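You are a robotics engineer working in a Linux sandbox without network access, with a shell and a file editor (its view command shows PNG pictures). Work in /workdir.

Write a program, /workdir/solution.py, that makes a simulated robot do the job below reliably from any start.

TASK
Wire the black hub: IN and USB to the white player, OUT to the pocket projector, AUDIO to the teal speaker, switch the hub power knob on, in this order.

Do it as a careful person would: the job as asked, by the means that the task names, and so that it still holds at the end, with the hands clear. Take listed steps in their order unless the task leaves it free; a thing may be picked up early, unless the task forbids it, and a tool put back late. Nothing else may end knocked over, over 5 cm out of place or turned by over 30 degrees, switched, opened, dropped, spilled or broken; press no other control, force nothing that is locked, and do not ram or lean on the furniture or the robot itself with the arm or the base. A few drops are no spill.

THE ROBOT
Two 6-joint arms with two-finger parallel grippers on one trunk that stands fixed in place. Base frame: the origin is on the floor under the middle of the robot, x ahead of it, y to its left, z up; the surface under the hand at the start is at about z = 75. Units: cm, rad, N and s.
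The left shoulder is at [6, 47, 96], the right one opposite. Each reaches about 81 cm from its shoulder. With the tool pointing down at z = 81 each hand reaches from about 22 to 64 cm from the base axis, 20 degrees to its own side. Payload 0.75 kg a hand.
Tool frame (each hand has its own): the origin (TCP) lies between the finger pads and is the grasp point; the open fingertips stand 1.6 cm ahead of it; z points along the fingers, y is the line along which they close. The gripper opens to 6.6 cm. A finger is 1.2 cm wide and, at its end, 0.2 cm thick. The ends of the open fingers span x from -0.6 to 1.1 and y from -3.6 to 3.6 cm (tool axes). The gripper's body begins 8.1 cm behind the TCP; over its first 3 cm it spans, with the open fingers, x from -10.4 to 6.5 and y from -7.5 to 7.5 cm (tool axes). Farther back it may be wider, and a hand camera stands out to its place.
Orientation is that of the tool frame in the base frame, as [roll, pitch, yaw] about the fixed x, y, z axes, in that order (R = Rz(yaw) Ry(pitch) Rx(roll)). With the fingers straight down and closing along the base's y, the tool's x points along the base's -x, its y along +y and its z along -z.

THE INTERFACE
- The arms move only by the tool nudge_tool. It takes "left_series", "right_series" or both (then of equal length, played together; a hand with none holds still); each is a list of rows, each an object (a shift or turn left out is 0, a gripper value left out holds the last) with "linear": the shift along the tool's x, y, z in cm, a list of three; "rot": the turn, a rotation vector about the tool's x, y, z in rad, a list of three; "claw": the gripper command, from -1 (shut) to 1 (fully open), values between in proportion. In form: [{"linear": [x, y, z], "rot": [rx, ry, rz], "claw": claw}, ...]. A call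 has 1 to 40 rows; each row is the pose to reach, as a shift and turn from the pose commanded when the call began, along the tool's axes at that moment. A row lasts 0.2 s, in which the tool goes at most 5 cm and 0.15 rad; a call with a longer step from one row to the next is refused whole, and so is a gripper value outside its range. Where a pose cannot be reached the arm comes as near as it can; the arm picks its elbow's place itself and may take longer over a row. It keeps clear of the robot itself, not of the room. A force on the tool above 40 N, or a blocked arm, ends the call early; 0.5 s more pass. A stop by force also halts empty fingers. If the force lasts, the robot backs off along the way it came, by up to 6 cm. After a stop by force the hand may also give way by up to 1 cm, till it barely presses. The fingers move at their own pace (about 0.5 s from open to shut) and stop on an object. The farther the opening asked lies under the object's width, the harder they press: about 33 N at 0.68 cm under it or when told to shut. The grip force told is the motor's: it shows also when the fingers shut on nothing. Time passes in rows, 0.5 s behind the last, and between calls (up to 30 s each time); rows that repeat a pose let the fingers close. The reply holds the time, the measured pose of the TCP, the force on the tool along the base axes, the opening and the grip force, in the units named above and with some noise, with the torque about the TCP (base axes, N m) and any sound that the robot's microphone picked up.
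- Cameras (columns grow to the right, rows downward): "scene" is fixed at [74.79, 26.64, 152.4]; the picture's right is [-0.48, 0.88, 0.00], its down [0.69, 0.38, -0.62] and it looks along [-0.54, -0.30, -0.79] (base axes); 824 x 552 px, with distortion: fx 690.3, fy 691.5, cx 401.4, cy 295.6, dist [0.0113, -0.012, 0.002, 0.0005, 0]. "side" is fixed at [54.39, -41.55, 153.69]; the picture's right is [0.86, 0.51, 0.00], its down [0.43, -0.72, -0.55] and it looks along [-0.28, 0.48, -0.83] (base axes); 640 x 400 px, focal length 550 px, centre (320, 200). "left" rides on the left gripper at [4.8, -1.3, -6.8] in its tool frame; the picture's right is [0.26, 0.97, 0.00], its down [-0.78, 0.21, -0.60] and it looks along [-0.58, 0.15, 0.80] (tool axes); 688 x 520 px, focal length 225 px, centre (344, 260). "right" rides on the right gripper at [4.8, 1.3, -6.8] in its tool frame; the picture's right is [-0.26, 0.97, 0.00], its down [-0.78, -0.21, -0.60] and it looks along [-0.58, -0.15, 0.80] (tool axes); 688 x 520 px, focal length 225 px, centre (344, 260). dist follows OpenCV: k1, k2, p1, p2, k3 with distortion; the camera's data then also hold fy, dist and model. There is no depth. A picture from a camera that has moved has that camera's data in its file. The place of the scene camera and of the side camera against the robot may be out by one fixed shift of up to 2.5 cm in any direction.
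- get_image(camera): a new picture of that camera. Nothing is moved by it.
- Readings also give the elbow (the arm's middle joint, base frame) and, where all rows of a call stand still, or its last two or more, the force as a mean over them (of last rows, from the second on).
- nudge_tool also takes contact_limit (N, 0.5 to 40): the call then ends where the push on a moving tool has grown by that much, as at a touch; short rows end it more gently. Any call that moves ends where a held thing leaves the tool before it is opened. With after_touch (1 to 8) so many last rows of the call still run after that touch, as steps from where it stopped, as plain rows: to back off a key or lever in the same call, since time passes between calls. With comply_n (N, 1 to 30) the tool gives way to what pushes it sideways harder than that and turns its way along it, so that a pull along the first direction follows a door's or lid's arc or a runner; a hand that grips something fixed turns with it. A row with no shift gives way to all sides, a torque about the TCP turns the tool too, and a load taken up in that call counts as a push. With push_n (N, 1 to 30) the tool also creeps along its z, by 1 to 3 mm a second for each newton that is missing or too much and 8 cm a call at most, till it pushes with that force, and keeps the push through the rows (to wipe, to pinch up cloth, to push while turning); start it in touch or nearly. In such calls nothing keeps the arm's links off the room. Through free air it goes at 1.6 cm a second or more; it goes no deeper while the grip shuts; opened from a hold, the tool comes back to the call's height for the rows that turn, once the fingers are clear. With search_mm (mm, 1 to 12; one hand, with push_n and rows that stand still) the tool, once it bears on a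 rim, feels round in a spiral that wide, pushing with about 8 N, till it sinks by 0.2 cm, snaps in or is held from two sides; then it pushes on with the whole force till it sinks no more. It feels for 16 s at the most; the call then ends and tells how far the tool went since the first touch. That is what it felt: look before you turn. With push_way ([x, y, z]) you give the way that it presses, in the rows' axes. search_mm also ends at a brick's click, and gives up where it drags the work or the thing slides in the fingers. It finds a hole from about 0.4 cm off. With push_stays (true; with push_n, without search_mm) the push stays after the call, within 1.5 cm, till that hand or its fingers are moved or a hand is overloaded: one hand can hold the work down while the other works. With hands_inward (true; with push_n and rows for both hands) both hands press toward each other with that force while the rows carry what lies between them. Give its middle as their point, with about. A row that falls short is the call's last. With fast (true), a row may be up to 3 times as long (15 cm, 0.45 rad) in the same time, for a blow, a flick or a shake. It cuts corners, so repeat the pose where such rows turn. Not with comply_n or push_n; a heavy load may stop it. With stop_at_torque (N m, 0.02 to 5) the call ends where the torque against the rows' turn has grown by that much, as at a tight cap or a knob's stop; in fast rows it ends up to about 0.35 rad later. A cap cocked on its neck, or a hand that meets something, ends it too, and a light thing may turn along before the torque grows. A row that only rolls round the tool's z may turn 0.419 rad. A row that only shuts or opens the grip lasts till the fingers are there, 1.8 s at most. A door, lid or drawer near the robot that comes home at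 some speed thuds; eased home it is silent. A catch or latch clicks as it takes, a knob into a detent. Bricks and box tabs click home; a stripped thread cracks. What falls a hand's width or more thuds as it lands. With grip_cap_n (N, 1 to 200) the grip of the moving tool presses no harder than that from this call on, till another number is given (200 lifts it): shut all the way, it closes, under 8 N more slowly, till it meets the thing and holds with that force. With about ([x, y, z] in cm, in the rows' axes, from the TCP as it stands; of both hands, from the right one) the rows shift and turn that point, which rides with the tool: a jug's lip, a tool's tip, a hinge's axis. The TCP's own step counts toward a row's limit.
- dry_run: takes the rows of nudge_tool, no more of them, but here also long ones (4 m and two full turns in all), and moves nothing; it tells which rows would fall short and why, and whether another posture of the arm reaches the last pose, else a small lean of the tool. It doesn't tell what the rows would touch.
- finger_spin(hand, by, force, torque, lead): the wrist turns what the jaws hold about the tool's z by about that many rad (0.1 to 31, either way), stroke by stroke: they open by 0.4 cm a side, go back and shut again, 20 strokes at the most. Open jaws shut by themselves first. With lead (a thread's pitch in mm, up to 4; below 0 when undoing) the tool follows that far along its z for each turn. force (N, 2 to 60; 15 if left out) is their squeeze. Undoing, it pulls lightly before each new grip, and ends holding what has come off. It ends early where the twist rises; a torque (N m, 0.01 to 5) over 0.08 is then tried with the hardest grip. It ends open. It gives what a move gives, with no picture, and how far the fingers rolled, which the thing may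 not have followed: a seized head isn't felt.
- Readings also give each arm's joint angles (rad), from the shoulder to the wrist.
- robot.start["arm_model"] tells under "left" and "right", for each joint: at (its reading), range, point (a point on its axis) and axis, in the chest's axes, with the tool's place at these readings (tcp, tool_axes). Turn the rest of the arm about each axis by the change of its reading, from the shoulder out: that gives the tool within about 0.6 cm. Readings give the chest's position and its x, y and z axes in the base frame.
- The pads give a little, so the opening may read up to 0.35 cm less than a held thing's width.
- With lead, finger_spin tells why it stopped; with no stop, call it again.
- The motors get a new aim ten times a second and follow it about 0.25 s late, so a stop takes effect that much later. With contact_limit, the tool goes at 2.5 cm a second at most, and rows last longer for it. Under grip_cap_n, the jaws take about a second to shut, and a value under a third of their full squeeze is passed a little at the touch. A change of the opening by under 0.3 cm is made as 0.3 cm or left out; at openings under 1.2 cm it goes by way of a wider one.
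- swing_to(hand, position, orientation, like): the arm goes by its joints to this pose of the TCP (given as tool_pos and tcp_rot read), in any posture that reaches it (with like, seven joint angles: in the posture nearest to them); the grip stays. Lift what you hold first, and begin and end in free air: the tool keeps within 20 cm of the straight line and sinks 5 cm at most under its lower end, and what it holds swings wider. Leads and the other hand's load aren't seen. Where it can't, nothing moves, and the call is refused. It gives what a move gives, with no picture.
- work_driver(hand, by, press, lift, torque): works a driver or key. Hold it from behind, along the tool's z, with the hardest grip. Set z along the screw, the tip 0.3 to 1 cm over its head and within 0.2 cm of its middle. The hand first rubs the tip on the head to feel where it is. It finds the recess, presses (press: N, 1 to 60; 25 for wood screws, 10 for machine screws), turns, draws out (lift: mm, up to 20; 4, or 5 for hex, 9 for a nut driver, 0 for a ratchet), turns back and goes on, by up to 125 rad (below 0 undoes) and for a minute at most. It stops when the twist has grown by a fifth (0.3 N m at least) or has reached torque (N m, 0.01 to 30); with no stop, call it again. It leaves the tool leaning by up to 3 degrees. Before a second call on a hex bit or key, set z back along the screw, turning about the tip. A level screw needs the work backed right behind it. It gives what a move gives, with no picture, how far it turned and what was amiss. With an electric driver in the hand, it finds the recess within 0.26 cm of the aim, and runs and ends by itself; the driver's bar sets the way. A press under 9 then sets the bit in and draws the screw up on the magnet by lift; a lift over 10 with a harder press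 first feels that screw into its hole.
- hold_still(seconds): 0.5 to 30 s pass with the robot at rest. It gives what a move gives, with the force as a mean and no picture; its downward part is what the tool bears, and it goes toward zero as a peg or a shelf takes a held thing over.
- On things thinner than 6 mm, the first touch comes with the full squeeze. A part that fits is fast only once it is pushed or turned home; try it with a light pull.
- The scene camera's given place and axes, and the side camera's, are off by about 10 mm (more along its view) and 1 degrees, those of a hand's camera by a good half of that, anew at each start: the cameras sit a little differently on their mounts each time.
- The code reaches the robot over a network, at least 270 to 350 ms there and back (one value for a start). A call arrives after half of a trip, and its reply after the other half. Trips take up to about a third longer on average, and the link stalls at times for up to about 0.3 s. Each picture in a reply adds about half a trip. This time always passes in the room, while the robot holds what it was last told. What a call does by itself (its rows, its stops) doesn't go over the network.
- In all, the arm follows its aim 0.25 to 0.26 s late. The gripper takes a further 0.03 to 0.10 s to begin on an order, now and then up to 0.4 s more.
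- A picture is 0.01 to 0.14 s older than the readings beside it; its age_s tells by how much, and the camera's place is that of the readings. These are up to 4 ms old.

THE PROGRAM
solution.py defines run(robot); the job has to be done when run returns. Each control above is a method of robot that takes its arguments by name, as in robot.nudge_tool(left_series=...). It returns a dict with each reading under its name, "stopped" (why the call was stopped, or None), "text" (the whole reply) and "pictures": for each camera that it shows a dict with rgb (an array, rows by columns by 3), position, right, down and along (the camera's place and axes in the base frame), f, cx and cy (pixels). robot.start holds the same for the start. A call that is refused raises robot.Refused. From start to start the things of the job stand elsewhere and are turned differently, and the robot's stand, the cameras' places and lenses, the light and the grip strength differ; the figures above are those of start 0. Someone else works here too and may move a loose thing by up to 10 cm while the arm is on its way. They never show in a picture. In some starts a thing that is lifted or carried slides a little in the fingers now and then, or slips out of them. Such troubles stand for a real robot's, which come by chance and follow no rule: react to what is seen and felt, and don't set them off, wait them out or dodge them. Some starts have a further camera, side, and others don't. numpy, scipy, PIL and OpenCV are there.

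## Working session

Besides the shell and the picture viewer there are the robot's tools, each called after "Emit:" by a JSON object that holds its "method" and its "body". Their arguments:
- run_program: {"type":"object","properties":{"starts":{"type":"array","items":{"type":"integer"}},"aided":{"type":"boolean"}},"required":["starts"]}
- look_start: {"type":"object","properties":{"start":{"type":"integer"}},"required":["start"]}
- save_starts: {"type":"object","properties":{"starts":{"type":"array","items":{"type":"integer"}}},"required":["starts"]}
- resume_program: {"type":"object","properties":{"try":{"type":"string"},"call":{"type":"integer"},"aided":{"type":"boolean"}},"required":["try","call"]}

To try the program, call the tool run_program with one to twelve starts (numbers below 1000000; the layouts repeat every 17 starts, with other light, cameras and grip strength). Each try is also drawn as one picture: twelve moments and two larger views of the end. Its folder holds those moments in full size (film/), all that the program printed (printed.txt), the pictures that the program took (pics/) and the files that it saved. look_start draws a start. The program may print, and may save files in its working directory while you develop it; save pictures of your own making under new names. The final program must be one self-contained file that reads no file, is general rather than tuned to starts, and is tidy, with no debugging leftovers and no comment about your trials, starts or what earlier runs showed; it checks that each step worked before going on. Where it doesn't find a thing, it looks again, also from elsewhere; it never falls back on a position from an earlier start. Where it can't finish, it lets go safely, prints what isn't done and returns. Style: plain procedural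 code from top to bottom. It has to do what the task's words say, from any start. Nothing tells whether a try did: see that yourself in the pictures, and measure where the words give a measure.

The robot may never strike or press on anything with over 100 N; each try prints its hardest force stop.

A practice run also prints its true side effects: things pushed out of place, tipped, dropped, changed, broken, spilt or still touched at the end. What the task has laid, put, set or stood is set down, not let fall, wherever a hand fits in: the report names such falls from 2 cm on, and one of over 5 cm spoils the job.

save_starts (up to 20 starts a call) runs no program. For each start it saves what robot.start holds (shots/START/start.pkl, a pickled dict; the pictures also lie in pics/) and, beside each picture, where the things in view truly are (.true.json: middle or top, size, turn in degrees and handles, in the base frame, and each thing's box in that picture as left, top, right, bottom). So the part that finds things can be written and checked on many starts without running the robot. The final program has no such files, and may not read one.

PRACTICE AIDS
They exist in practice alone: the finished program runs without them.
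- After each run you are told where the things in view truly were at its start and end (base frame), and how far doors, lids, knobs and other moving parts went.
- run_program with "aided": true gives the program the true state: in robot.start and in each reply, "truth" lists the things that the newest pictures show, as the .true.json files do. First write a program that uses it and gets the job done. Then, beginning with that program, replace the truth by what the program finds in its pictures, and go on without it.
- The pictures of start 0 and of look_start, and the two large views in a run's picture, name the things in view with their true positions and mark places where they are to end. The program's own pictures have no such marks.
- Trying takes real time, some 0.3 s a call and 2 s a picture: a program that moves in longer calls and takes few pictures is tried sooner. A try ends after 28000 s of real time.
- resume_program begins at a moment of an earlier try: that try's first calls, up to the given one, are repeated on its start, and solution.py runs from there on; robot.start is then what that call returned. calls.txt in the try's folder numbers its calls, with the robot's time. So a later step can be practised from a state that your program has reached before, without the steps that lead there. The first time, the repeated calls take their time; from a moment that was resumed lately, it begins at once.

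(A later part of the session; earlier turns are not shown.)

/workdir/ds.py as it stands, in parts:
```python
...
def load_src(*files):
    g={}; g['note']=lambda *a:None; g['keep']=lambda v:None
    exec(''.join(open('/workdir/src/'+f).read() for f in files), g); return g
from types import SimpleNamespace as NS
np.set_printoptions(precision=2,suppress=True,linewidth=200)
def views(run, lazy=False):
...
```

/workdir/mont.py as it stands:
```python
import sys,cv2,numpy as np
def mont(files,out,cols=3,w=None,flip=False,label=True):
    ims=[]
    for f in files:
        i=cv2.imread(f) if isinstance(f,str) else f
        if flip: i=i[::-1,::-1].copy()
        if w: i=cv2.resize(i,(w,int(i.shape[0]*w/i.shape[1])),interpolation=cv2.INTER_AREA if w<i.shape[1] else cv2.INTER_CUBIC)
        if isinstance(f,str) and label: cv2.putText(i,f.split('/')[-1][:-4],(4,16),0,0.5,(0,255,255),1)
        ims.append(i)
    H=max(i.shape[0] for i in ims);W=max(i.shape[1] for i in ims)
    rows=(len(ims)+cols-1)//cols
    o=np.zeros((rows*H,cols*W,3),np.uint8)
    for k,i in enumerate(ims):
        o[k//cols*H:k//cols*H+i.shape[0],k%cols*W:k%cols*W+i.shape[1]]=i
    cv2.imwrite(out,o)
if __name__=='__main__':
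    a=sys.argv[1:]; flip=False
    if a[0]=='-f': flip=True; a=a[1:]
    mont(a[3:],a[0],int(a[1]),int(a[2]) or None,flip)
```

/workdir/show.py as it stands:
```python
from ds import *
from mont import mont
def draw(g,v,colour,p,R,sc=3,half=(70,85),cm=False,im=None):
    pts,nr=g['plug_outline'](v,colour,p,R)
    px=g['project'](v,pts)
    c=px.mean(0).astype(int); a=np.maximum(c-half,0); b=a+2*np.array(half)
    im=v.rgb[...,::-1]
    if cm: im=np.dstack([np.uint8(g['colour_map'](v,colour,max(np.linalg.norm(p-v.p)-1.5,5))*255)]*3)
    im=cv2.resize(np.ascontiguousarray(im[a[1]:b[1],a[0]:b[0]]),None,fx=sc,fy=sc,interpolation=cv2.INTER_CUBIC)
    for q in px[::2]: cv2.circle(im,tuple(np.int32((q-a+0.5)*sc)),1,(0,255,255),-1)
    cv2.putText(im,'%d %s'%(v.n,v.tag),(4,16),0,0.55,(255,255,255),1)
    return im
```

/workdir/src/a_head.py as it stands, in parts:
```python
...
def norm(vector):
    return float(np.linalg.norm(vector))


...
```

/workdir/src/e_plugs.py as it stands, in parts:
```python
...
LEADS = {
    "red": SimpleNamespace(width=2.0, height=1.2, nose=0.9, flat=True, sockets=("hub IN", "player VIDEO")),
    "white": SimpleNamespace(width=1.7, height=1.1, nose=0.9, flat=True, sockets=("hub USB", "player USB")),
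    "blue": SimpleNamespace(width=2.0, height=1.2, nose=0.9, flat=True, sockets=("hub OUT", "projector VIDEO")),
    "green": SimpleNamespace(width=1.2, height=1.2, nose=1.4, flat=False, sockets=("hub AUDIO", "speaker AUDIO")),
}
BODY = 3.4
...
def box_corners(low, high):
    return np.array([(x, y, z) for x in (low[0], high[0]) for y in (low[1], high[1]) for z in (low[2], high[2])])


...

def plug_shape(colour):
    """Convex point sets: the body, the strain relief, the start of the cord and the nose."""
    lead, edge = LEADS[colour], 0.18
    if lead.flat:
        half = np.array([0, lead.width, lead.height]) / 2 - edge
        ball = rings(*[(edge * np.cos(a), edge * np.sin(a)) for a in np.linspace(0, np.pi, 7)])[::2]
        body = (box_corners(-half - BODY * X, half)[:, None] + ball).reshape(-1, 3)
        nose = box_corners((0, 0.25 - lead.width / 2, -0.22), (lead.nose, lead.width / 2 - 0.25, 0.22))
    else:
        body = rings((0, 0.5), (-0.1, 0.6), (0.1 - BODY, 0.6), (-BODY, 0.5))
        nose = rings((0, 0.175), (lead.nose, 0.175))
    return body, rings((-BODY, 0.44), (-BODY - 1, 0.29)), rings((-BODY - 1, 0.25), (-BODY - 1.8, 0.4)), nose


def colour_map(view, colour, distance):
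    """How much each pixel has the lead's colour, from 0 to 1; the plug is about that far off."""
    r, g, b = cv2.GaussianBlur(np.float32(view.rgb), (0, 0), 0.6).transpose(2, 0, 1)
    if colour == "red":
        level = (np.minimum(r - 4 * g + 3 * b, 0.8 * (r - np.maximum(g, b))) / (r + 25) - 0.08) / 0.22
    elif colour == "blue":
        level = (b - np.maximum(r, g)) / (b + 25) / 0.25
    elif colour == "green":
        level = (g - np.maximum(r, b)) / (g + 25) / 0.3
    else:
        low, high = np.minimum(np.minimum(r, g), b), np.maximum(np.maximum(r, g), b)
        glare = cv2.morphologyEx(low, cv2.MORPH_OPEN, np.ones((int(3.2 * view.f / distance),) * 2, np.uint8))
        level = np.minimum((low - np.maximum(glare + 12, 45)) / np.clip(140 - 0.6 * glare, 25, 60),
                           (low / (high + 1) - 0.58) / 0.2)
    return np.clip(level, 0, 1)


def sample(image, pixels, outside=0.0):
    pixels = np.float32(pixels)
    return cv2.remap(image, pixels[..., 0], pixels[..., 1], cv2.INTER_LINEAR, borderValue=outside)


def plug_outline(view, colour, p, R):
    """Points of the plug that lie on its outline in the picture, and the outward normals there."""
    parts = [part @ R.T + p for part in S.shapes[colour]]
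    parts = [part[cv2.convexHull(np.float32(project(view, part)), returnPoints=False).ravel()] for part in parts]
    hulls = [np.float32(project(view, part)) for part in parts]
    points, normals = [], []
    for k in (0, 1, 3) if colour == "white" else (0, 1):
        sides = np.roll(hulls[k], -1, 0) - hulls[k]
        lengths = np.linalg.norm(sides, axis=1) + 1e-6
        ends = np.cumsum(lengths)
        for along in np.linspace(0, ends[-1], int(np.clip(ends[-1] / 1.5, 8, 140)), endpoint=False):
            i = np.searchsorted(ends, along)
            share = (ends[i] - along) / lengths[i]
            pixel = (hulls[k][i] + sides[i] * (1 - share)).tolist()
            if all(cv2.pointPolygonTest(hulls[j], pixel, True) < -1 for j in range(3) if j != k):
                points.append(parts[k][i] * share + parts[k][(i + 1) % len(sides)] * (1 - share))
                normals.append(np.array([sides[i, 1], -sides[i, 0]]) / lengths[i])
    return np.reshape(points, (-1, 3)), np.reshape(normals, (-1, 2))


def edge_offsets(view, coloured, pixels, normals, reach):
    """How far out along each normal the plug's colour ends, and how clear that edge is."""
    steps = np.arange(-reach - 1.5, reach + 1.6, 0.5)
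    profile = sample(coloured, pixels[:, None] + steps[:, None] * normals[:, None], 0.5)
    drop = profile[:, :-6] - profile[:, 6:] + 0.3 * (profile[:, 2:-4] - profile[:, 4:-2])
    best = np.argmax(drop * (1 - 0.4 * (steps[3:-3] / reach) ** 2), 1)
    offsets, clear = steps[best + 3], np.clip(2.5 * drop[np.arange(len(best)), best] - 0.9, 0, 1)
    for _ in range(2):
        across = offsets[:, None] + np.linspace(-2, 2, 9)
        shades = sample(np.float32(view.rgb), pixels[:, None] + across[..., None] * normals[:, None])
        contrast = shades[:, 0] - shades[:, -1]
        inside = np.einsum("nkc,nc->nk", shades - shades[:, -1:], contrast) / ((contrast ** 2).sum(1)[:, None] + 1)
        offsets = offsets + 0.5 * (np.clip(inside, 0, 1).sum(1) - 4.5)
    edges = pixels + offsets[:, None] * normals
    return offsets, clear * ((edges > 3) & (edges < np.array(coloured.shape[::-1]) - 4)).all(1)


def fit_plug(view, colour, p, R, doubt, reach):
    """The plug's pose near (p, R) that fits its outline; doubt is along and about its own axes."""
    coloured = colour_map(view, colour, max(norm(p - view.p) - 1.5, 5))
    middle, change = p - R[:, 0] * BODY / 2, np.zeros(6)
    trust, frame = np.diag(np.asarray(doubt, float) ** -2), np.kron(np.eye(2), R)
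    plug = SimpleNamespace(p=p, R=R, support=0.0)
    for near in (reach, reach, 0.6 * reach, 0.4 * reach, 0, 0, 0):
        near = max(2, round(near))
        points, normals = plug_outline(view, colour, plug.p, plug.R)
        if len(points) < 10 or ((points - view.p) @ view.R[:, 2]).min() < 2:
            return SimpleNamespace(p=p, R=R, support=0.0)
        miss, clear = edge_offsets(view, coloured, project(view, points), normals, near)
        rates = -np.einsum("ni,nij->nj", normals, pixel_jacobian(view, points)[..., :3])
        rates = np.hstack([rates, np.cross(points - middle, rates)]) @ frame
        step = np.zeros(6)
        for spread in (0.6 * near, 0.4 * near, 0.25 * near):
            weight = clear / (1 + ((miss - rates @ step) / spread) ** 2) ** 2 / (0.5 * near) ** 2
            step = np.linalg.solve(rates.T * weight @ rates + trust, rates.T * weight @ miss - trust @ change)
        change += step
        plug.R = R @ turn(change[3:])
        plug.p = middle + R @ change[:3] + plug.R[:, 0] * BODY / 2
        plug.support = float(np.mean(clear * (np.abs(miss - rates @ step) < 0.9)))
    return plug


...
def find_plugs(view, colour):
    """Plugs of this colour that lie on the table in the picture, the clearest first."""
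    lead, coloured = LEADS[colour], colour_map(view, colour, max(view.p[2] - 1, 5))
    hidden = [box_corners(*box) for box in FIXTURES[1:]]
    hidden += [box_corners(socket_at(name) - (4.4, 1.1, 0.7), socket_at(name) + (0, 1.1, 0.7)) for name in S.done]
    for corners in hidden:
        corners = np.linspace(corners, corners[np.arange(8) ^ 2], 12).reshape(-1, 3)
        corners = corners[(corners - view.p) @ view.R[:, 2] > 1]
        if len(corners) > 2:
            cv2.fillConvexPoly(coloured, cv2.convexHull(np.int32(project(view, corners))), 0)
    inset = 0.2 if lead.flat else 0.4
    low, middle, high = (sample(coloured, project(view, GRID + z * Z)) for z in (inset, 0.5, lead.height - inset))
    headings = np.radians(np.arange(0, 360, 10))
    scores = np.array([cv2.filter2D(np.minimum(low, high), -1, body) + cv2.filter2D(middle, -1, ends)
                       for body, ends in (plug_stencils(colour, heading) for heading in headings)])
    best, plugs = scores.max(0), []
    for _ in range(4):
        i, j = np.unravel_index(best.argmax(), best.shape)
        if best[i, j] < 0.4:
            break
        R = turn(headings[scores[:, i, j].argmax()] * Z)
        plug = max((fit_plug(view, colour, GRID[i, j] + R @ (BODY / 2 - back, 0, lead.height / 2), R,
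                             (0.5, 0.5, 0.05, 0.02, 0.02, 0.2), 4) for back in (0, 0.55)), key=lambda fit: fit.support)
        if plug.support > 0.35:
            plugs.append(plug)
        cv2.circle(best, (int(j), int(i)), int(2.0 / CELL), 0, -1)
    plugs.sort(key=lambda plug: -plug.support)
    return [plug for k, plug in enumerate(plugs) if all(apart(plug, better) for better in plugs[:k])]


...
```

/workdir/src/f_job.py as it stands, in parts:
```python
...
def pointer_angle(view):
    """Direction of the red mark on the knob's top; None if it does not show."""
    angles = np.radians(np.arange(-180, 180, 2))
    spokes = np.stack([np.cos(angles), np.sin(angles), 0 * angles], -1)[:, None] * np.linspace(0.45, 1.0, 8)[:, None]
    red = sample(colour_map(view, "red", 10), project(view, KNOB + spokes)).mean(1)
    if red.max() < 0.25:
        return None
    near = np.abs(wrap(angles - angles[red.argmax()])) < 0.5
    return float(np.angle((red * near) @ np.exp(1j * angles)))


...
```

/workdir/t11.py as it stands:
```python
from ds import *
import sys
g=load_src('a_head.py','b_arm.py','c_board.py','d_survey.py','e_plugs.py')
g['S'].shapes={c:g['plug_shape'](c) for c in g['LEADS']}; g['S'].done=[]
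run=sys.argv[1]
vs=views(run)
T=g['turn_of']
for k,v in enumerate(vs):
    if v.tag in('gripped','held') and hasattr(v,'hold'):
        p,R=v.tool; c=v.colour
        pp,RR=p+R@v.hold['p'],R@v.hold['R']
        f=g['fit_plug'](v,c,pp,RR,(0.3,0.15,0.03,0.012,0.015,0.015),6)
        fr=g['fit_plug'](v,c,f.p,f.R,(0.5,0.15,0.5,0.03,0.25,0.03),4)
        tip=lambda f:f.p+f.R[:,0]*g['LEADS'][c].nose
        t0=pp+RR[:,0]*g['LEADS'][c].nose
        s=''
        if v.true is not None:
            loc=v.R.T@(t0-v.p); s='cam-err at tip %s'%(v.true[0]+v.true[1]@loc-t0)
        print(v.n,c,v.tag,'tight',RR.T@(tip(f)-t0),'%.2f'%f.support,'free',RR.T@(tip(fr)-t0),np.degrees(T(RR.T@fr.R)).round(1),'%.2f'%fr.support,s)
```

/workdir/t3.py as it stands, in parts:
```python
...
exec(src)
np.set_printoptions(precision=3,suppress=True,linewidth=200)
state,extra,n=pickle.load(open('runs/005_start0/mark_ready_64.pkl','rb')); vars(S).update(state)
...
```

View /workdir/v/a.png

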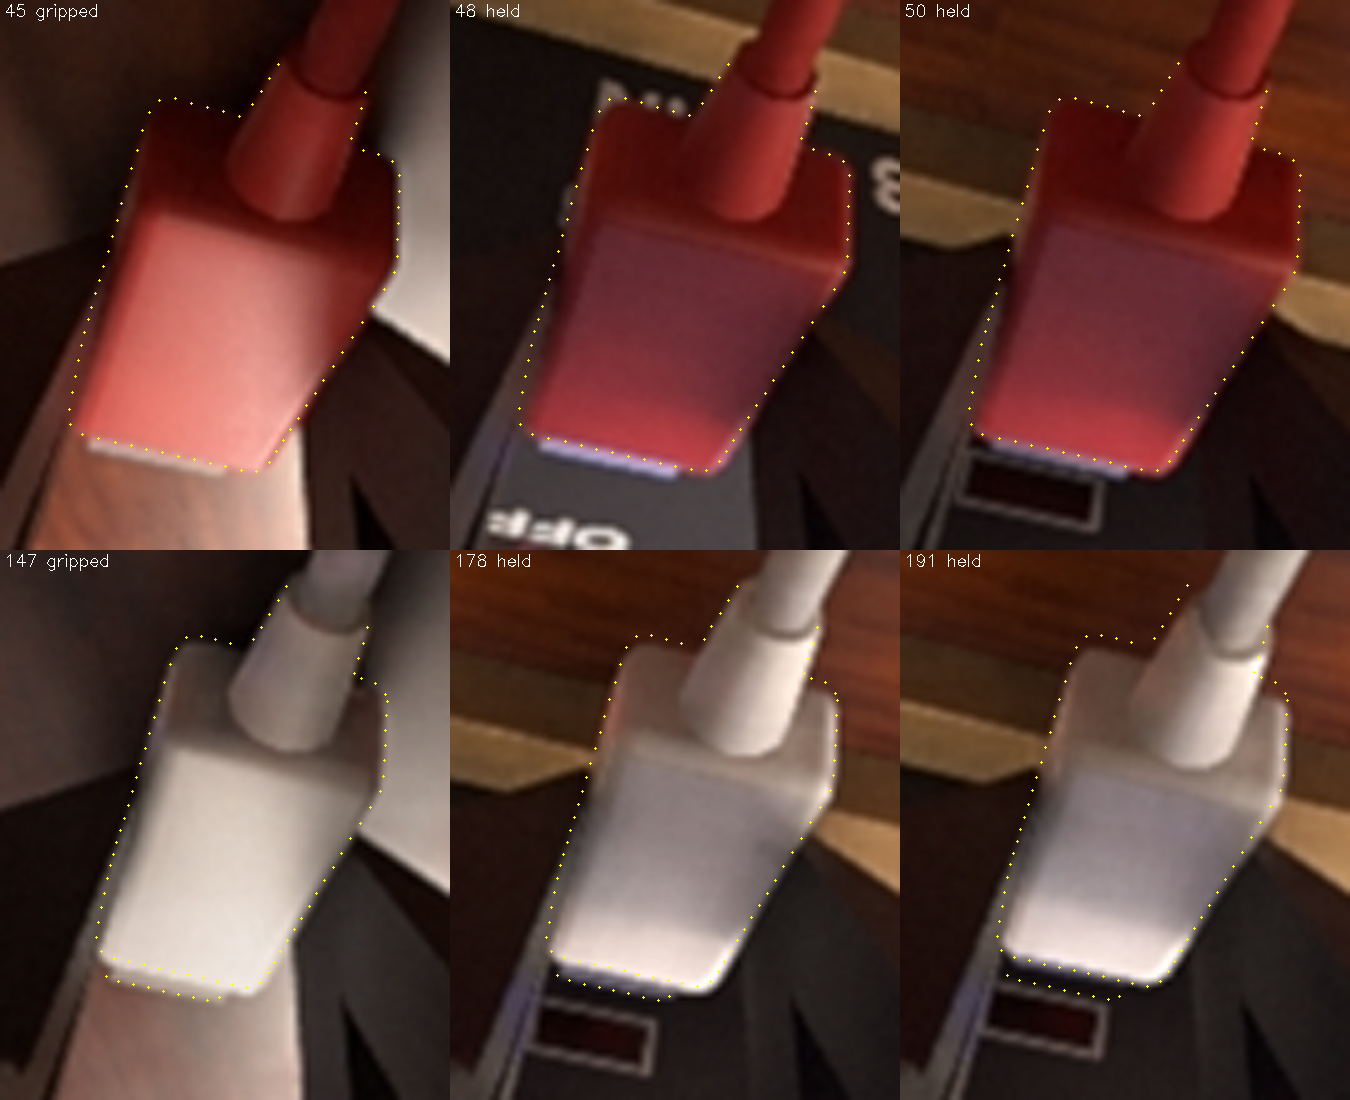

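```bash
cd /workdir && grep -E "press|RESULT|PLAN|glide 1 |glide 1.00|glide 1.50" runs/010_start0/notes.txt | cut -d' ' -f3- | cut -c1-90
```

```text
PLAN red hub IN left [25 0] 1.50
glide 1.00 [0.01 -0.04 -0.06] [0.05 0.04 0.11]
press [3 0 0] [-0.91 0.06 -0.07] F [-3.06 0.35 -0.24]
press [6 0 0] [-0.82 0.01 -0.06] F [-8.11 1.88 -1.47]
press [9 0 0] [-0.71 -0.03 -0.07] F [-11.02 1.49 -1.21]
press [9 0 0] [-0.7 -0.03 -0.07] F [-11.4 1.42 0.04]
press [13 0 0] [-0.61 -0.04 -0.09] F [-14.1 1.02 -3.57]
press [17 0 0] [-0.51 -0.06 -0.1] F [-18.73 0.59 -4.72]
press [20 0 0] [-0.09 -0.04 -0.08] F [-17.04 -0.13 -6.64]
RESULT red hub IN snap 20 0.09 [0 0]
PLAN red player VIDEO left [25 0] 1.50
glide 1.00 [-0.1 -0.03 0.02] [0.09 0.01 0.02]
press [3 0 0] [-0.83 0.01 0.08] F [-4.67 2.04 0.12]
press [6 0 0] [-0.7 -0 0.11] F [-7.21 1.51 -0.25]
press [9 0 0] [-0.56 -0.03 0.08] F [-13.86 3.76 1.64]
press [9 0 0] [-0.49 -0.04 0.06] F [-13.86 3.41 1.99]
press [13 0 0] [-0.35 -0.04 0.07] F [-18.65 3.68 1.55]
press [17 0 0] [-0.34 -0.06 0.06] F [-24.55 4.25 2.29]
press [20 0 0] [-0.03 -0.06 0.01] F [-21.16 0.7 -3.07]
RESULT red player VIDEO snap 20 0.03 [0 0]
PLAN white hub USB left [25 0] 1.50
PLAN white hub USB left [25 0] 2.10
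PLAN white hub USB left [25 0] 1.10
PLAN white hub USB left [25 0] 1.50
glide 1.00 [-0.01 -0.05 -0.02] [0.05 0.03 0.1]
press [3 0 0] [-0.93 -0.03 -0.05] F [-4.32 0.88 -0.89]
press [6 0 0] [-0.85 -0 -0.04] F [-7.35 1.12 -1.66]
press [9 0 0] [-0.76 -0.01 -0.04] F [-12.01 2.35 -0.79]
RESULT white hub USB NO 9 0.76 [0 0]
glide 1.00 [-0.09 -0.01 -0.02] [0.08 0.07 0.08]
press [3 0 0] [-0.96 0.05 -0.05] F [-5.35 1.44 -0.41]
press [6 0 0] [-0.86 -0.01 -0.05] F [-7.97 1.94 -1.99]
press [9 0 0] [-0.79 -0.02 -0.02] F [-10.58 0.82 -1.22]
RESULT white hub USB NO 9 0.79 [0 0]
glide 1.00 [-0.02 -0.08 0.17] [0.06 0.05 0.01]
press [3 0 0] [-1.02 -0.11 0.14] F [-7.25 2.4 1.73]
press [6 0 0] [-1.01 -0.12 0.13] F [-10.01 2.52 2.38]
press [9 0 0] [-0.99 -0.13 0.1] F [-14.71 2.72 4.09]
RESULT white hub USB NO 9 0.99 [0 0.12]
glide 1.00 [-0.03 0.01 -0.01] [-0.01 0.01 0.12]
press [3 0 0] [-1 -0.03 0.01] F [-6.45 3.35 0.02]
press [6 0 0] [-0.99 -0.04 -0] F [-11.12 4.13 0.31]
press [9 0 0] [-0.98 -0.04 0.01] F [-15.23 4.14 0.94]
RESULT white hub USB NO 9 0.98 [0 -0.12]
glide 1.00 [-0.01 0.07 0.01] [0.04 0.04 0.03]
press [3 0 0] [-0.9 -0.06 0.07] F [-5.59 2.5 0.76]
press [6 0 0] [-0.8 -0.11 0.04] F [-8.6 2.07 -0.13]
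press [9 0 0] [-0.75 -0.12 0.04] F [-11.52 0.46 -0.86]
press [9 0 0] [-0.75 -0.13 0.02] F [-12.55 1.69 0.01]
press [13 0 0] [-0.67 -0.15 0.04] F [-12.94 -0.77 -3.01]
press [17 0 0] [-0.56 -0.16 0.02] F [-16.91 -1.54 -3.8]
press [20 0 0] [-0.28 -0.17 0] F [-18.66 -0.54 -5.11]
press [23 0 0] [-0.12 -0.17 0.01] F [-22.4 1.07 -4.79]
RESULT white hub USB snap 23 0.12 [0.12 0]
PLAN white player USB left [25 0] 1.50
glide 1.00 [-0.02 0.12 -0.05] [0 0.1 0.06]
press [3 0 0] [-0.92 0.1 -0.08] F [-4.56 1.04 -1.72]
press [6 0 0] [-0.89 0.08 -0.07] F [-7.37 1.18 -3.79]
press [9 0 0] [-0.81 0.02 -0.07] F [-10.41 -0.5 -3.98]
RESULT white player USB NO 9 0.81 [0 0]
glide 1.00 [-0.02 -0 -0.01] [0.03 0.13 0.01]
press [3 0 0] [-0.84 0.03 -0.09] F [-4.54 1.53 -0.64]
press [6 0 0] [-0.73 0.01 -0.09] F [-8.02 1.11 -0.71]
press [9 0 0] [-0.61 -0.01 -0.09] F [-11.2 0.96 -1.32]
press [9 0 0] [-0.59 -0.01 -0.09] F [-12.1 1.37 -2.24]
press [13 0 0] [-0.45 -0.03 -0.1] F [-15.38 1.18 -3.73]
press [17 0 0] [-0.22 -0.03 -0.1] F [-15.29 -0.12 -6.38]
RESULT white player USB snap 17 0.22 [0 0]
PLAN blue hub OUT right [25 4.58] 1.50
glide 1.00 [-0.1 0.05 -0.04] [0.06 0.05 0.14]
press [3 0 0] [-0.9 0.06 -0.06] F [-2.39 0.77 1.98]
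press [6 0 0] [-0.76 -0.01 -0.05] F [-5.87 0.23 -0.36]
press [9 0 0] [-0.72 0 -0.06] F [-10.25 -0.41 0.37]
press [9 0 0] [-0.72 0.01 -0.06] F [-15 -5.35 0.61]
press [13 0 0] [-0.67 0.04 -0.06] F [-16.24 -2.23 1.03]
press [17 0 0] [-0.66 0.06 -0.06] F [-21.66 -5.73 -0.89]
press [20 0 0] [-0.66 0.07 -0.06] F [-22.54 -7.09 -1.15]
press [23 0 0] [-0.65 0.08 -0.07] F [-23.85 -7.62 -1]
press [26 0 0] [-0.66 0.1 -0.09] F [-26.72 -10.45 -1.8]
press [29 0 0] [-0.66 0.11 -0.09] F [-24.8 -6.68 -0.9]
press [29 0 0] [-0.66 0.11 -0.1] F [-24.54 -6.23 0.84]
RESULT blue hub OUT NO 29 0.66 [0 0]
glide 1.00 [0.02 0.06 -0.01] [0.03 -0.01 0.17]
press [3 0 0] [-0.86 0.04 -0.03] F [-3.25 -0.12 1]
press [6 0 0] [-0.74 0.01 -0.01] F [-6.41 -0.27 -0.31]
press [9 0 0] [-0.66 0.03 -0.02] F [-11.48 -2.73 -2.32]
press [9 0 0] [-0.66 0.03 -0.03] F [-14.32 -5.42 -0.56]
press [13 0 0] [-0.64 0.07 -0.03] F [-17.87 -4.14 0.44]
press [17 0 0] [-0.56 0.06 -0.03] F [-19.41 -4.63 -1.78]
press [20 0 0] [-0.29 0.05 -0.05] F [-17.9 -4.56 -3.64]
press [23 0 0] [-0.2 0.08 -0.04] F [-24.29 -8.61 -2.6]
press [26 0 0] [-0.19 0.09 -0.05] F [-23.13 -6.26 -2.61]
press [29 0 0] [-0.04 0.1 -0.05] F [-21.43 -6.33 -5.97]
RESULT blue hub OUT snap 29 0.04 [0 0]
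PLAN blue projector VIDEO right [25 0] 1.50
glide 1.00 [0.09 -0.04 -0.03] [0.12 -0.03 0.08]
press [3 0 0] [-0.78 -0.03 -0.04] F [-5.82 -2.31 -0.13]
press [6 0 0] [-0.7 0.04 -0.03] F [-7.25 -0.52 -1.86]
press [9 0 0] [-0.57 0.08 -0.05] F [-10.08 0.02 -2.72]
press [9 0 0] [-0.55 0.09 -0.05] F [-9.82 -0.15 -2.59]
press [13 0 0] [-0.41 0.1 -0.06] F [-14.08 -0.25 -3.09]
press [17 0 0] [-0.18 0.09 -0.07] F [-15.15 0.96 -5.4]
press [20 0 0] [0.06 0.09 -0.06] F [-20.05 -0.21 -4.61]
RESULT blue projector VIDEO snap 20 -0.06 [0 0]
PLAN green hub AUDIO right [25 0] 1.50
glide 1.50 [0.02 0.07 -0.04] [0.07 -0.12 0.1]
press [3 0 0] [-1.44 0.03 -0.09] F [-5.22 -1.9 1.13]
press [6 0 0] [-1.38 0.05 -0.07] F [-6.83 0.39 1.95]
press [9 0 0] [-1.35 0.07 -0.07] F [-10.62 0.07 3.06]
RESULT green hub AUDIO NO 9 1.35 [0 0]
glide 1.50 [0.01 -0.1 -0.14] [0.04 0 0.05]
press [3 0 0] [-1.47 -0.06 -0.14] F [-7.67 -4.23 0.67]
press [6 0 0] [-1.45 -0.02 -0.16] F [-9.44 -3.7 0.53]
press [9 0 0] [-1.44 0 -0.17] F [-13.13 -2.39 1.39]
RESULT green hub AUDIO NO 9 1.44 [0 0]
glide 1.50 [-0.05 -0.05 0.03] [0.07 0.01 0.13]
press [3 0 0] [-1.41 -0.1 -0.01] F [-5.12 -2.58 -0.65]
press [6 0 0] [-1.34 -0.03 -0.05] F [-7.54 -2.12 -1.41]
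press [9 0 0] [-0.97 0.01 -0.04] F [-7.23 1.15 -2.97]
press [9 0 0] [-0.65 0.03 -0.01] F [-9.76 -1.2 -3.26]
press [13 0 0] [-0.43 0.05 -0.03] F [-14.62 -1.47 -2.59]
press [17 0 0] [-0.06 0.08 -0.05] F [-15.3 0.35 -4.92]
RESULT green hub AUDIO snap 17 0.06 [0 0.12]
PLAN green speaker AUDIO right [25 0] 1.50
glide 1.50 [-0.05 0.05 0] [0.21 -0.14 0.07]
press [3 0 0] [-1.34 -0.03 0.09] F [-3.67 -0.07 0.05]
press [6 0 0] [-1.1 0.06 0.08] F [-4.97 0.68 -3.24]
press [9 0 0] [-0.71 0.08 0.08] F [-5.83 1.3 -4.42]
press [9 0 0] [-0.52 0.09 0.05] F [-10.53 -0.68 -1.94]
press [13 0 0] [-0.23 0.09 0.08] F [-12.84 0.19 -5.31]
press [17 0 0] [-0.01 0.13 0.05] F [-17.79 0.79 -5.22]
RESULT green speaker AUDIO snap 17 0.01 [0 0]
glide 1.50 [0.1 -0.11 -0.24] [-0.04 0.05 0.09]
```

```bash
cd /workdir && cp src/e_plugs.py v/e_old.py && python3 - <<'EOF'
s=open('src/e_plugs.py').read()
a=s.index('def edge_offsets'); b=s.index('def fit_plug')
s=s[:a]+'''def edge_offsets(shades, coloured, pixels, normals, reach):
    """How far out along each normal the plug ends, and how clear that edge is."""
    steps = np.arange(-reach - 1.5, reach + 1.6, 0.5)
    spots = pixels[:, None] + steps[:, None] * normals[:, None]
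    own, shade = sample(coloured, spots, 0.5), sample(shades, spots)
    jump = np.linalg.norm(shade[:, 2:-4] - shade[:, 4:-2], axis=2) / np.sqrt(shade[:, 3:-3].mean(2) + 15)
    drop = own[:, :-6] - own[:, 6:]
    strength = 0.7 * drop + 0.6 * np.tanh(jump / 2) * np.minimum(2 * own[:, :-6], 1)
    rows, best = np.arange(len(pixels)), np.argmax(strength * (1 - 0.4 * (steps[3:-3] / reach) ** 2), 1)
    peak = jump ** 4 * (np.abs(steps[3:-3] - steps[best + 3, None]) < 1.1) + 1e-9 * (steps[3:-3] == steps[best + 3, None])
    offsets = peak @ steps[3:-3] / peak.sum(1)
    edges = pixels + offsets[:, None] * normals
    inside = ((edges > 3) & (edges < np.array(coloured.shape[::-1]) - 4)).all(1)
    return offsets, np.clip(3 * strength[rows, best] - 0.9, 0, 1) * inside


'''+s[b:]
s=s.replace("edge_offsets(view, coloured,","edge_offsets(shades, coloured,")
s=s.replace("""    coloured = colour_map(view, colour, max(norm(p - view.p) - 1.5, 5))
""","""    coloured, shades = colour_map(view, colour), cv2.GaussianBlur(np.float32(view.rgb), (0, 0), 0.5)
""")
s=s.replace('''def colour_map(view, colour, distance):
    """How much each pixel has the lead's colour, from 0 to 1; the plug is about that far off."""''','''def colour_map(view, colour):
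    """How much each pixel has the lead's colour, from 0 to 1."""''')
a=s.index("        low, high = np.minimum(np.minimum(r, g), b)"); b=s.index("def sample")
s=s[:a]+'''        low, high = np.minimum(np.minimum(r, g), b), np.maximum(np.maximum(r, g), b)
        level = np.minimum((low - 35) / 40, (low / (high + 1) - 0.42) / 0.25)
    return np.clip(level, 0, 1)


def white_map(view):
    """Like colour_map, but without the broad sheen of the table."""
    rgb = cv2.GaussianBlur(np.float32(view.rgb), (0, 0), 0.6)
    low, high, size = rgb.min(2), rgb.max(2), int(3.2 * view.f / max(view.p[2] - 1, 5))
    glare = cv2.morphologyEx(low, cv2.MORPH_OPEN, np.ones((size, size), np.uint8))
    return np.clip(np.minimum((low - np.maximum(glare + 12, 45)) / np.clip(140 - 0.6 * glare, 25, 60),
                              (low / (high + 1) - 0.58) / 0.2), 0, 1)


'''+s[b:]
s=s.replace("colour_map(view, colour, max(view.p[2] - 1, 5))",'white_map(view) if colour == "white" else colour_map(view, colour)')
s=s.replace('for k in (0, 1, 3) if colour == "white" else (0, 1):','for k in (0, 1):')
open('src/e_plugs.py','w').write(s)
EOF
sed -i 's/colour_map(view, "red", 10)/colour_map(view, "red")/' src/f_job.py
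sed -i "s/g\['colour_map'\](v,colour,max(np.linalg.norm(p-v.p)-1.5,5))/g['colour_map'](v,colour)/" show.py
python3 t11.py runs/010_start0 | cut -c1-100
```

```text
45 red gripped tight [0.01 0.02 0.  ] 0.77 free [ 0.02  0.04 -0.  ] [-0.  -0.2  0.5] 0.77 
48 red held tight [-0.01  0.1  -0.02] 0.82 free [-0.06  0.11 -0.02] [-0.6  1.3  1.6] 0.87 cam-err at
50 red held tight [0.03 0.09 0.06] 0.88 free [0.19 0.11 0.1 ] [-0.3 -4.7  0.3] 0.96 cam-err at tip [
78 red gripped tight [-0.01  0.01  0.01] 0.84 free [-0.03  0.01  0.01] [0.5 0.4 0.4] 0.83 
81 red held tight [ 0.05  0.05 -0.03] 0.95 free [ 0.14  0.06 -0.05] [ 0.4 -1.1  0.3] 0.94 cam-err at
83 red held tight [ 0.01  0.06 -0.01] 0.87 free [ 0.08  0.07 -0.03] [ 0.5 -0.8  0.3] 0.93 cam-err at
147 white gripped tight [0.07 0.01 0.07] 0.69 free [ 0.01 -0.01  0.12] [-0.  -1.2 -0. ] 0.69 
150 white held tight [0.04 0.05 0.08] 0.73 free [-0.07  0.03  0.15] [ 0.4 -0.9  0.7] 0.74 cam-err at
152 white held tight [0.05 0.06 0.11] 0.84 free [-0.02 -0.03  0.39] [ 0.  -5.  -0.4] 0.80 cam-err at
163 white held tight [0.06 0.05 0.06] 0.77 free [-0.03 -0.04  0.3 ] [-0.1 -3.2 -0.6] 0.78 cam-err at
165 white held tight [0.06 0.05 0.07] 0.80 free [-0.03 -0.04  0.29] [-0.1 -3.  -0.5] 0.80 cam-err at
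176 white held tight [0.07 0.05 0.07] 0.80 free [-0.02 -0.04  0.28] [-0.2 -3.5 -0.7] 0.74 cam-err at
178 white held tight [0.07 0.05 0.07] 0.79 free [-0.02 -0.04  0.3 ] [-0.4 -3.2 -0.6] 0.79 cam-err at
189 white held tight [ 0.08  0.03 -0.04] 0.82 free [-0.03  0.01 -0.03] [-0.9  2.7  0.1] 0.83 cam-err
191 white held tight [ 0.09  0.04 -0.04] 0.81 free [-0.02  0.01 -0.02] [-0.9  2.6  0. ] 0.86 cam-err
202 white held tight [ 0.09  0.03 -0.05] 0.82 free [-0.03  0.01 -0.04] [-0.9  3.   0.1] 0.86 cam-err
204 white held tight [ 0.09  0.03 -0.04] 0.82 free [-0.02  0.01 -0.03] [-1.   2.7 -0.1] 0.85 cam-err
233 white gripped tight [ 0.04 -0.    0.08] 0.67 free [-0.02 -0.02  0.13] [-0.1 -1.1 -0.1] 0.70 
236 white held tight [0.05 0.05 0.03] 0.55 free [ 0.02 -0.02  0.31] [ 0.1 -4.8 -0.4] 0.54 cam-err at
238 white held tight [0.04 0.05 0.09] 0.80 free [-0.06  0.03  0.13] [-0.1 -0.4  0.5] 0.81 cam-err at
249 white held tight [0.04 0.04 0.08] 0.80 free [-0.04 -0.07  0.42] [-0.2 -5.2 -1. ] 0.78 cam-err at
251 white held tight [0.02 0.04 0.09] 0.81 free [-0.08  0.01  0.14] [-0.3 -0.3  0.4] 0.81 cam-err at
279 blue gripped tight [ 0.   -0.01  0.  ] 0.83 free [-0.01 -0.01 -0.01] [-2.6  0.5 -0.2] 0.90 
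282 blue held tight [0.04 0.02 0.07] 0.84 free [0.03 0.03 0.11] [-1.1 -1.6  0. ] 0.86 cam-err at tip
284 blue held tight [0.07 0.01 0.06] 0.83 free [0.06 0.02 0.1 ] [-1.9 -2.1 -0.1] 0.85 cam-err at tip
303 blue held tight [0.04 0.03 0.05] 0.90 free [0.05 0.04 0.08] [-0.8 -1.8  0.1] 0.86 cam-err at tip
305 blue held tight [0.04 0.03 0.05] 0.89 free [0.05 0.04 0.08] [-0.8 -1.9  0.1] 0.87 cam-err at tip
336 blue gripped tight [-0.01 -0.01 -0.02] 0.92 free [-0.02 -0.02 -0.03] [-0.2  0.6 -0.3] 0.92 
339 blue held tight [ 0.01 -0.02 -0.03] 0.91 free [ 0.03 -0.03 -0.04] [-0.   0.4 -0.5] 0.90 cam-err 
341 blue held tight [ 0.03 -0.01  0.05] 0.87 free [ 0.04 -0.02  0.07] [ 0.2 -1.4 -0.3] 0.84 cam-err 
369 green gripped tight [-0.02 -0.01 -0.01] 0.83 free [-0.01 -0.02 -0.02] [ 0.   0.2 -0.2] 0.83 
372 green held tight [ 0.02 -0.03 -0.02] 0.75 free [ 0.07 -0.05 -0.05] [-0.1 -0.1 -0.5] 0.75 cam-err
374 green held tight [ 0.04 -0.01  0.  ] 0.74 free [ 0.09 -0.01  0.  ] [-0.  -0.9 -0. ] 0.76 cam-err
385 green held tight [ 0.04 -0.01 -0.  ] 0.75 free [ 0.07 -0.02 -0.  ] [ 0.  -0.4 -0.1] 0.74 cam-err
387 green held tight [ 0.04 -0.01 -0.  ] 0.74 free [ 0.07 -0.    0.  ] [-0.1 -0.6  0.1] 0.75 cam-err
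398 green held tight [ 0.05 -0.01  0.  ] 0.74 free [ 0.1  -0.01  0.01] [-0.1 -1.2  0.1] 0.75 cam-err
400 green held tight [ 0.03 -0.    0.01] 0.73 free [ 0.09 -0.01  0.02] [-0.1 -1.4  0.1] 0.76 cam-err
427 green gripped tight [-0.02 -0.01 -0.02] 0.78 free [-0.02 -0.01 -0.03] [-0.1  0.5 -0.2] 0.77 
430 green held tight [-0.   -0.04 -0.02] 0.72 free [ 0.14 -0.03 -0.03] [-0.1 -2.3  0.1] 0.77 cam-err
432 green held tight [ 0.05 -0.02 -0.02] 0.75 free [ 0.18 -0.05 -0.03] [-0.  -2.1 -0.2] 0.86 
```

```bash
cd /workdir && cat > t12.py <<'EOF'
from ds import *
from scipy.optimize import least_squares
g=load_src('a_head.py','b_arm.py','c_board.py','d_survey.py','e_plugs.py')
g['S'].shapes={c:g['plug_shape'](c) for c in g['LEADS']}; g['S'].done=[]
turn,project,rings,bc=g['turn'],g['project'],g['rings'],g['box_corners']
X,Y,Z=np.eye(3)
data={c:[] for c in g['LEADS']}
for run in sys.argv[1:]:
    for v in views(run):
        if v.tag not in('near','down','gripped'): continue
        tcp=v.tool[0]
        if not v.plugs: continue
        c,cen,yaw,tilt=min(v.plugs,key=lambda t:np.linalg.norm(t[1]-(tcp+v.tool[1][:,2]*(6.5 if v.tag=='near' else 1))))
        if (tilt or 0)>2 or cen[2]>0.7: continue
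        L=g['LEADS'][c]; R=turn(yaw*Z); p=cen+R[:,0]*(4.4-L.nose)/2; p[2]=L.height/2
        f=g['fit_plug'](v,c,p,R,(0.3,0.3,0.02,0.01,0.01,0.1),8)
        if f.support<0.6: continue
        pts,nr=g['plug_outline'](v,c,f.p,f.R); px=project(v,pts)
        off,cl=g['edge_offsets'](cv2.GaussianBlur(np.float32(v.rgb),(0,0),0.5),g['colour_map'](v,c),px,nr,2)
        e=(px+off[:,None]*nr)[cl>0.7]
        data[c].append((v,f,e[::2]))
def shape(c,d):
    w,h,Ln,r,r0,r1,rl=d
    if c!='green':
        half=np.array([0,w,h])/2-r
        ball=rings(*[(r*np.cos(a),r*np.sin(a)) for a in np.linspace(0,np.pi,7)])[::2]
        body=(bc(-half-Ln*X,half)[:,None]+ball).reshape(-1,3)
    else:
        body=rings(*[(-r+r*np.cos(a),w/2-r+r*np.sin(a)) for a in np.linspace(0,np.pi/2,4)],*[(-Ln+r-r*np.cos(a),w/2-r+r*np.sin(a)) for a in np.linspace(0,np.pi/2,4)])
    return body,rings((-Ln,r0),(-Ln-rl,r1))
def sd(hull,e):
    s=np.roll(hull,-1,0)-hull; n=np.stack([s[:,1],-s[:,0]],1); n/=np.linalg.norm(n,axis=1)[:,None]+1e-9
    return ((e[:,None]-hull)*n).sum(2).max(1)
for c,D in data.items():
    D=D[:24]
    if not D: continue
    L=g['LEADS'][c]; d0=np.array([L.width,L.height,3.4,0.18 if L.flat else 0.1,0.44,0.29,1.0])
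    def res(x):
        sh=shape(c,x[:7]); out=[(x[:7]-d0)*[1,1,1,1,1,1,30]]
        hz=(x[1] if L.flat else x[0])/2+x[7]
        for k,(v,f,e) in enumerate(D):
            a=x[8+3*k:11+3*k]; R=turn(a[2]*Z)@f.R; p=np.array([f.p[0]+a[0],f.p[1]+a[1],hz])
            ds=[]
            for part in sh:
                q=project(v,part@R.T+p); ds.append(sd(q[cv2.convexHull(np.float32(q),returnPoints=False).ravel()],e))
            out.append(np.minimum(*ds))
        return np.concatenate(out+[[x[7]*100]])
    x0=np.r_[d0,0,np.zeros(3*len(D))]
    r=least_squares(res,x0,loss='cauchy',f_scale=0.4,diff_step=None,max_nfev=12)
    print(c,len(D),'dims',r.x[:8].round(3),'rms',np.median(abs(res(x0))).round(3),np.median(abs(r.fun)).round(3))
EOF
sed -i 's/precision=2/precision=3/' ds.py; time python3 t12.py runs/010_start0 runs/008_start* runs/009_start0; sed -i 's/precision=3/precision=2/' ds.py
```

```text
real	0m5.056s
user	0m4.323s
sys	0m0.305s
```

```bash
cd /workdir && python3 - <<'EOF'
from ds import *
for run in ('runs/010_start0','runs/008_start19'):
  for v in views(run,True):
    if v.tag in('near','gripped'): print(v.n,v.tag,v.tool[0],[(c,p,round(np.degrees(y)),t) for c,p,y,t in v.plugs][:2]); break
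  print(set(v.tag for v in views(run,True)))
EOF
```

```text
38 near [-5.6  14.65  6.91] [('red', array([-4.9, 16.7,  0.6]), 68, 90), ('red', array([-8.8, 18.3,  0.6]), 68, 90)]
{'gripped', 'seated', 'search', 'near', 'survey', 'held', 'knob', 'down'}
{'near blue', 'near red', 'survey', 'near white', 'over', 'near green'}
```

```bash
cd /workdir && sed -i "s/if (tilt or 0)>2 or cen\[2\]>0.7: continue/if abs((tilt or 90)-90)>2 or cen[2]>0.7: continue/; s/if v.tag not in('near','down','gripped'): continue/if v.tag.split()[0] not in('near','down','gripped'): continue/" t12.py && sed -i "s/r.x\[:8\].round(3)/' '.join('%.3f'%a for a in r.x[:8])/" t12.py && time python3 t12.py runs/010_start0;  python3 t12.py runs/008_start*
```

```text
red 6 dims 1.986 1.256 3.332 0.223 0.439 0.313 1.000 -0.000 rms 0.291 0.174
white 12 dims 1.747 1.080 3.539 0.233 0.442 0.313 1.000 -0.001 rms 0.263 0.138
blue 6 dims 2.046 1.237 3.415 0.196 0.443 0.314 1.001 -0.125 rms 0.228 0.101
green 6 dims 1.232 1.200 3.359 0.067 0.442 0.315 1.003 -0.004 rms 0.442 0.137
red 10 dims 1.988 1.335 3.305 0.227 0.446 0.302 1.000 0.000 rms 0.215 0.149
white 12 dims 1.731 1.170 3.390 0.210 0.448 0.319 0.999 0.000 rms 0.281 0.102
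blue 12 dims 2.025 1.208 3.420 0.219 0.436 0.305 1.000 -0.000 rms 0.164 0.122
green 12 dims 1.228 1.200 3.457 0.116 0.435 0.304 1.000 -0.000 rms 0.277 0.114
real	0m6.574s
user	0m8.490s
sys	0m0.332s
```

```bash
cd /workdir && python3 - <<'EOF'
s=open('src/e_plugs.py').read()
a=s.index('def plug_shape'); b=s.index('def colour_map')
s=s[:a]+'''def plug_shape(colour):
    """Convex point sets: the body, the strain relief and the start of the cord."""
    lead, edge, bloom = LEADS[colour], 0.21, 0.015
    if lead.flat:
        half = np.array([0, lead.width, lead.height]) / 2 - edge + bloom
        ball = rings(*[(edge * np.cos(a), edge * np.sin(a)) for a in np.linspace(0, np.pi, 7)])[::2]
        body = (box_corners(-half - BODY * X, half)[:, None] + ball).reshape(-1, 3)
    else:
        radius = lead.width / 2 + bloom
        body = rings((0, radius - 0.07), (-0.07, radius), (0.07 - BODY, radius), (-BODY, radius - 0.07))
    return body, rings((-BODY, 0.443), (-BODY - 1, 0.31)), rings((-BODY - 1, 0.25), (-BODY - 1.8, 0.4))


'''+s[b:]
s=s.replace('''def fit_plug(view, colour, p, R, doubt, reach):
    """The plug's pose near (p, R) that fits its outline; doubt is along and about its own axes."""''','''def fit_plug(view, colour, p, R, doubt, reach, pivot=BODY / 2):
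    """The plug's pose near (p, R) that fits its outline; doubt is along and about its own axes."""''')
s=s.replace("middle, change = p - R[:, 0] * BODY / 2, np.zeros(6)","middle, change = p - R[:, 0] * pivot, np.zeros(6)")
s=s.replace("plug.p = middle + R @ change[:3] + plug.R[:, 0] * BODY / 2","plug.p = middle + R @ change[:3] + plug.R[:, 0] * pivot")
open('src/e_plugs.py','w').write(s)
s=open('t11.py').read()
s=s.replace("(0.3,0.15,0.03,0.012,0.015,0.015),6)","(0.025,0.06,0.025,0.015,0.025,0.012),6,1.5)")
open('t11.py','w').write(s)
EOF
python3 t11.py runs/010_start0 | cut -c1-90 | sed 's/cam-.*//'; cat t7.py
```

```text
45 red gripped tight [ 0.    0.02 -0.02] 0.78 free [ 0.09  0.03 -0.05] [ 0.1 -0.5  0.1] 0.
48 red held tight [-0.01  0.08 -0.03] 0.85 free [-0.01  0.12 -0.05] [-0.7  1.1  1.5] 0.86 
50 red held tight [0.02 0.07 0.07] 0.82 free [0.27 0.12 0.07] [-0.3 -5.5  0.1] 0.92 
78 red gripped tight [ 0.01  0.   -0.02] 0.85 free [ 0.03  0.01 -0.03] [0.5 0.1 0.1] 0.85 
81 red held tight [ 0.02  0.05 -0.04] 0.83 free [ 0.22  0.08 -0.1 ] [ 0.3 -1.4  0.2] 0.94 
83 red held tight [ 0.01  0.06 -0.03] 0.89 free [ 0.12  0.09 -0.07] [ 0.6 -0.6  0.6] 0.91 
147 white gripped tight [0.03 0.   0.08] 0.69 free [0.1  0.01 0.06] [ 0.3 -1.5 -0. ] 0.69 
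150 white held tight [0.02 0.03 0.09] 0.73 free [0.03 0.04 0.1 ] [ 0.4 -1.3  0.5] 0.75 cam
152 white held tight [0.03 0.04 0.11] 0.79 free [ 0.07 -0.02  0.34] [-0.2 -5.6 -0.6] 0.79 
163 white held tight [0.03 0.02 0.07] 0.75 free [ 0.07 -0.02  0.24] [-0.2 -3.6 -0.7] 0.79 
165 white held tight [0.03 0.02 0.07] 0.79 free [ 0.06 -0.03  0.24] [-0.2 -3.4 -0.6] 0.80 
176 white held tight [0.03 0.02 0.09] 0.79 free [ 0.07 -0.03  0.24] [-0.1 -3.8 -0.8] 0.75 
178 white held tight [0.03 0.02 0.07] 0.78 free [ 0.07 -0.03  0.25] [-0.3 -3.5 -0.7] 0.80 
189 white held tight [ 0.03  0.02 -0.06] 0.84 free [ 0.07  0.03 -0.08] [-1.1  2.3 -0.1] 0.
191 white held tight [ 0.03  0.02 -0.06] 0.90 free [ 0.07  0.02 -0.08] [-1.1  2.2 -0.1] 0.
202 white held tight [ 0.03  0.02 -0.06] 0.82 free [ 0.06  0.03 -0.09] [-0.9  2.6 -0. ] 0.
204 white held tight [ 0.03  0.02 -0.06] 0.87 free [ 0.06  0.02 -0.08] [-1.1  2.3 -0.1] 0.
233 white gripped tight [ 0.03 -0.    0.08] 0.70 free [ 0.07 -0.    0.08] [-0.  -1.6 -0.2]
236 white held tight [0.01 0.03 0.05] 0.53 free [ 0.1  -0.    0.27] [ 0.1 -5.3 -0.5] 0.52 
238 white held tight [0.02 0.03 0.09] 0.80 free [0.03 0.03 0.09] [-0.1 -0.9  0.4] 0.82 cam
249 white held tight [0.02 0.03 0.08] 0.77 free [ 0.06 -0.06  0.37] [-0.3 -5.8 -1.1] 0.75 
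251 white held tight [0.02 0.03 0.08] 0.81 free [0.01 0.03 0.09] [-0.3 -0.9  0.3] 0.82 cam
279 blue gripped tight [ 0.02 -0.01 -0.02] 0.87 free [ 0.06 -0.02 -0.06] [-3.5  0.4 -0.3] 
282 blue held tight [0.03 0.02 0.06] 0.82 free [0.08 0.03 0.07] [-0.9 -1.9  0.2] 0.88 
284 blue held tight [0.04 0.03 0.07] 0.83 free [0.12 0.02 0.06] [-1.9 -2.3  0.2] 0.91 
303 blue held tight [0.04 0.04 0.04] 0.89 free [0.1  0.04 0.05] [-0.9 -1.9  0.4] 0.90 
305 blue held tight [0.03 0.04 0.04] 0.90 free [0.1  0.05 0.05] [-0.9 -2.1  0.5] 0.90 
336 blue gripped tight [ 0.01 -0.01 -0.03] 0.92 free [ 0.04 -0.03 -0.07] [-0.3  0.4 -0.2] 
339 blue held tight [ 0.01 -0.   -0.05] 0.88 free [ 0.1  -0.04 -0.08] [-0.   0.  -0.4] 0.8
341 blue held tight [0.03 0.   0.04] 0.85 free [ 0.1  -0.02  0.03] [ 0.3 -1.7  0. ] 0.89 c
369 green gripped tight [ 0.02 -0.02 -0.09] 0.81 free [ 0.14 -0.04 -0.12] [-0.1  0.  -0.1]
372 green held tight [ 0.01 -0.01 -0.07] 0.65 free [ 0.22 -0.07 -0.15] [-0.1 -0.4 -0.4] 0.
374 green held tight [ 0.02 -0.   -0.07] 0.71 free [ 0.23 -0.04 -0.1 ] [-0.1 -0.9 -0. ] 0.
385 green held tight [ 0.02 -0.   -0.07] 0.70 free [ 0.2  -0.04 -0.11] [-0.1 -0.4 -0. ] 0.
387 green held tight [ 0.02  0.01 -0.07] 0.68 free [ 0.21 -0.03 -0.1 ] [-0.  -0.5  0.1] 0.
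398 green held tight [ 0.03  0.01 -0.06] 0.69 free [ 0.23 -0.03 -0.1 ] [-0.2 -1.   0.2] 0.
400 green held tight [ 0.02  0.01 -0.06] 0.70 free [ 0.22 -0.03 -0.08] [-0.1 -1.3  0.2] 0.
427 green gripped tight [ 0.01 -0.01 -0.1 ] 0.74 free [ 0.13 -0.04 -0.13] [-0.2  0.3 -0.1]
430 green held tight [ 0.01 -0.02 -0.1 ] 0.65 free [ 0.24 -0.06 -0.14] [-0.1 -1.6 -0. ] 0.
432 green held tight [ 0.02 -0.01 -0.07] 0.65 free [ 0.27 -0.06 -0.13] [-0.1 -1.3 -0.1] 0.
from ds import *
import time
g=load_src('a_head.py','b_arm.py','c_board.py','e_plugs.py'); globals().update({k:v for k,v in g.items() if not k.startswith('__')})
S.shapes={c:plug_shape(c) for c in LEADS}; S.done=[]
t=time.time();n=0
for run in sorted(glob.glob('runs/008*')):
    for v in views(run):
        if v.tag=='survey': continue
        for colour in ([v.tag.split()[1]] if 'near' in v.tag else (('red','white') if v.hand=='left' else ('blue','green'))):
            out=[];n+=1
            for pl in find_plugs(v,colour):
                c=pl.p+pl.R[:,0]*(LEADS[colour].nose-4.4)/2
                tr=min([p for p in v.plugs if p[0]==colour],key=lambda p:np.linalg.norm(p[1]-c),default=(0,np.zeros(3),0))
                out.append('%.2f/%.2f %s %d'%(pl.score,pl.support,(pl.R.T@(c-tr[1]))[:2],np.degrees(wrap(heading_of(pl.R)-tr[2]))))
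            print(run[-2:],v.n,v.tag[:4],colour,' | '.join(out))
print((time.time()-t)/n)
```

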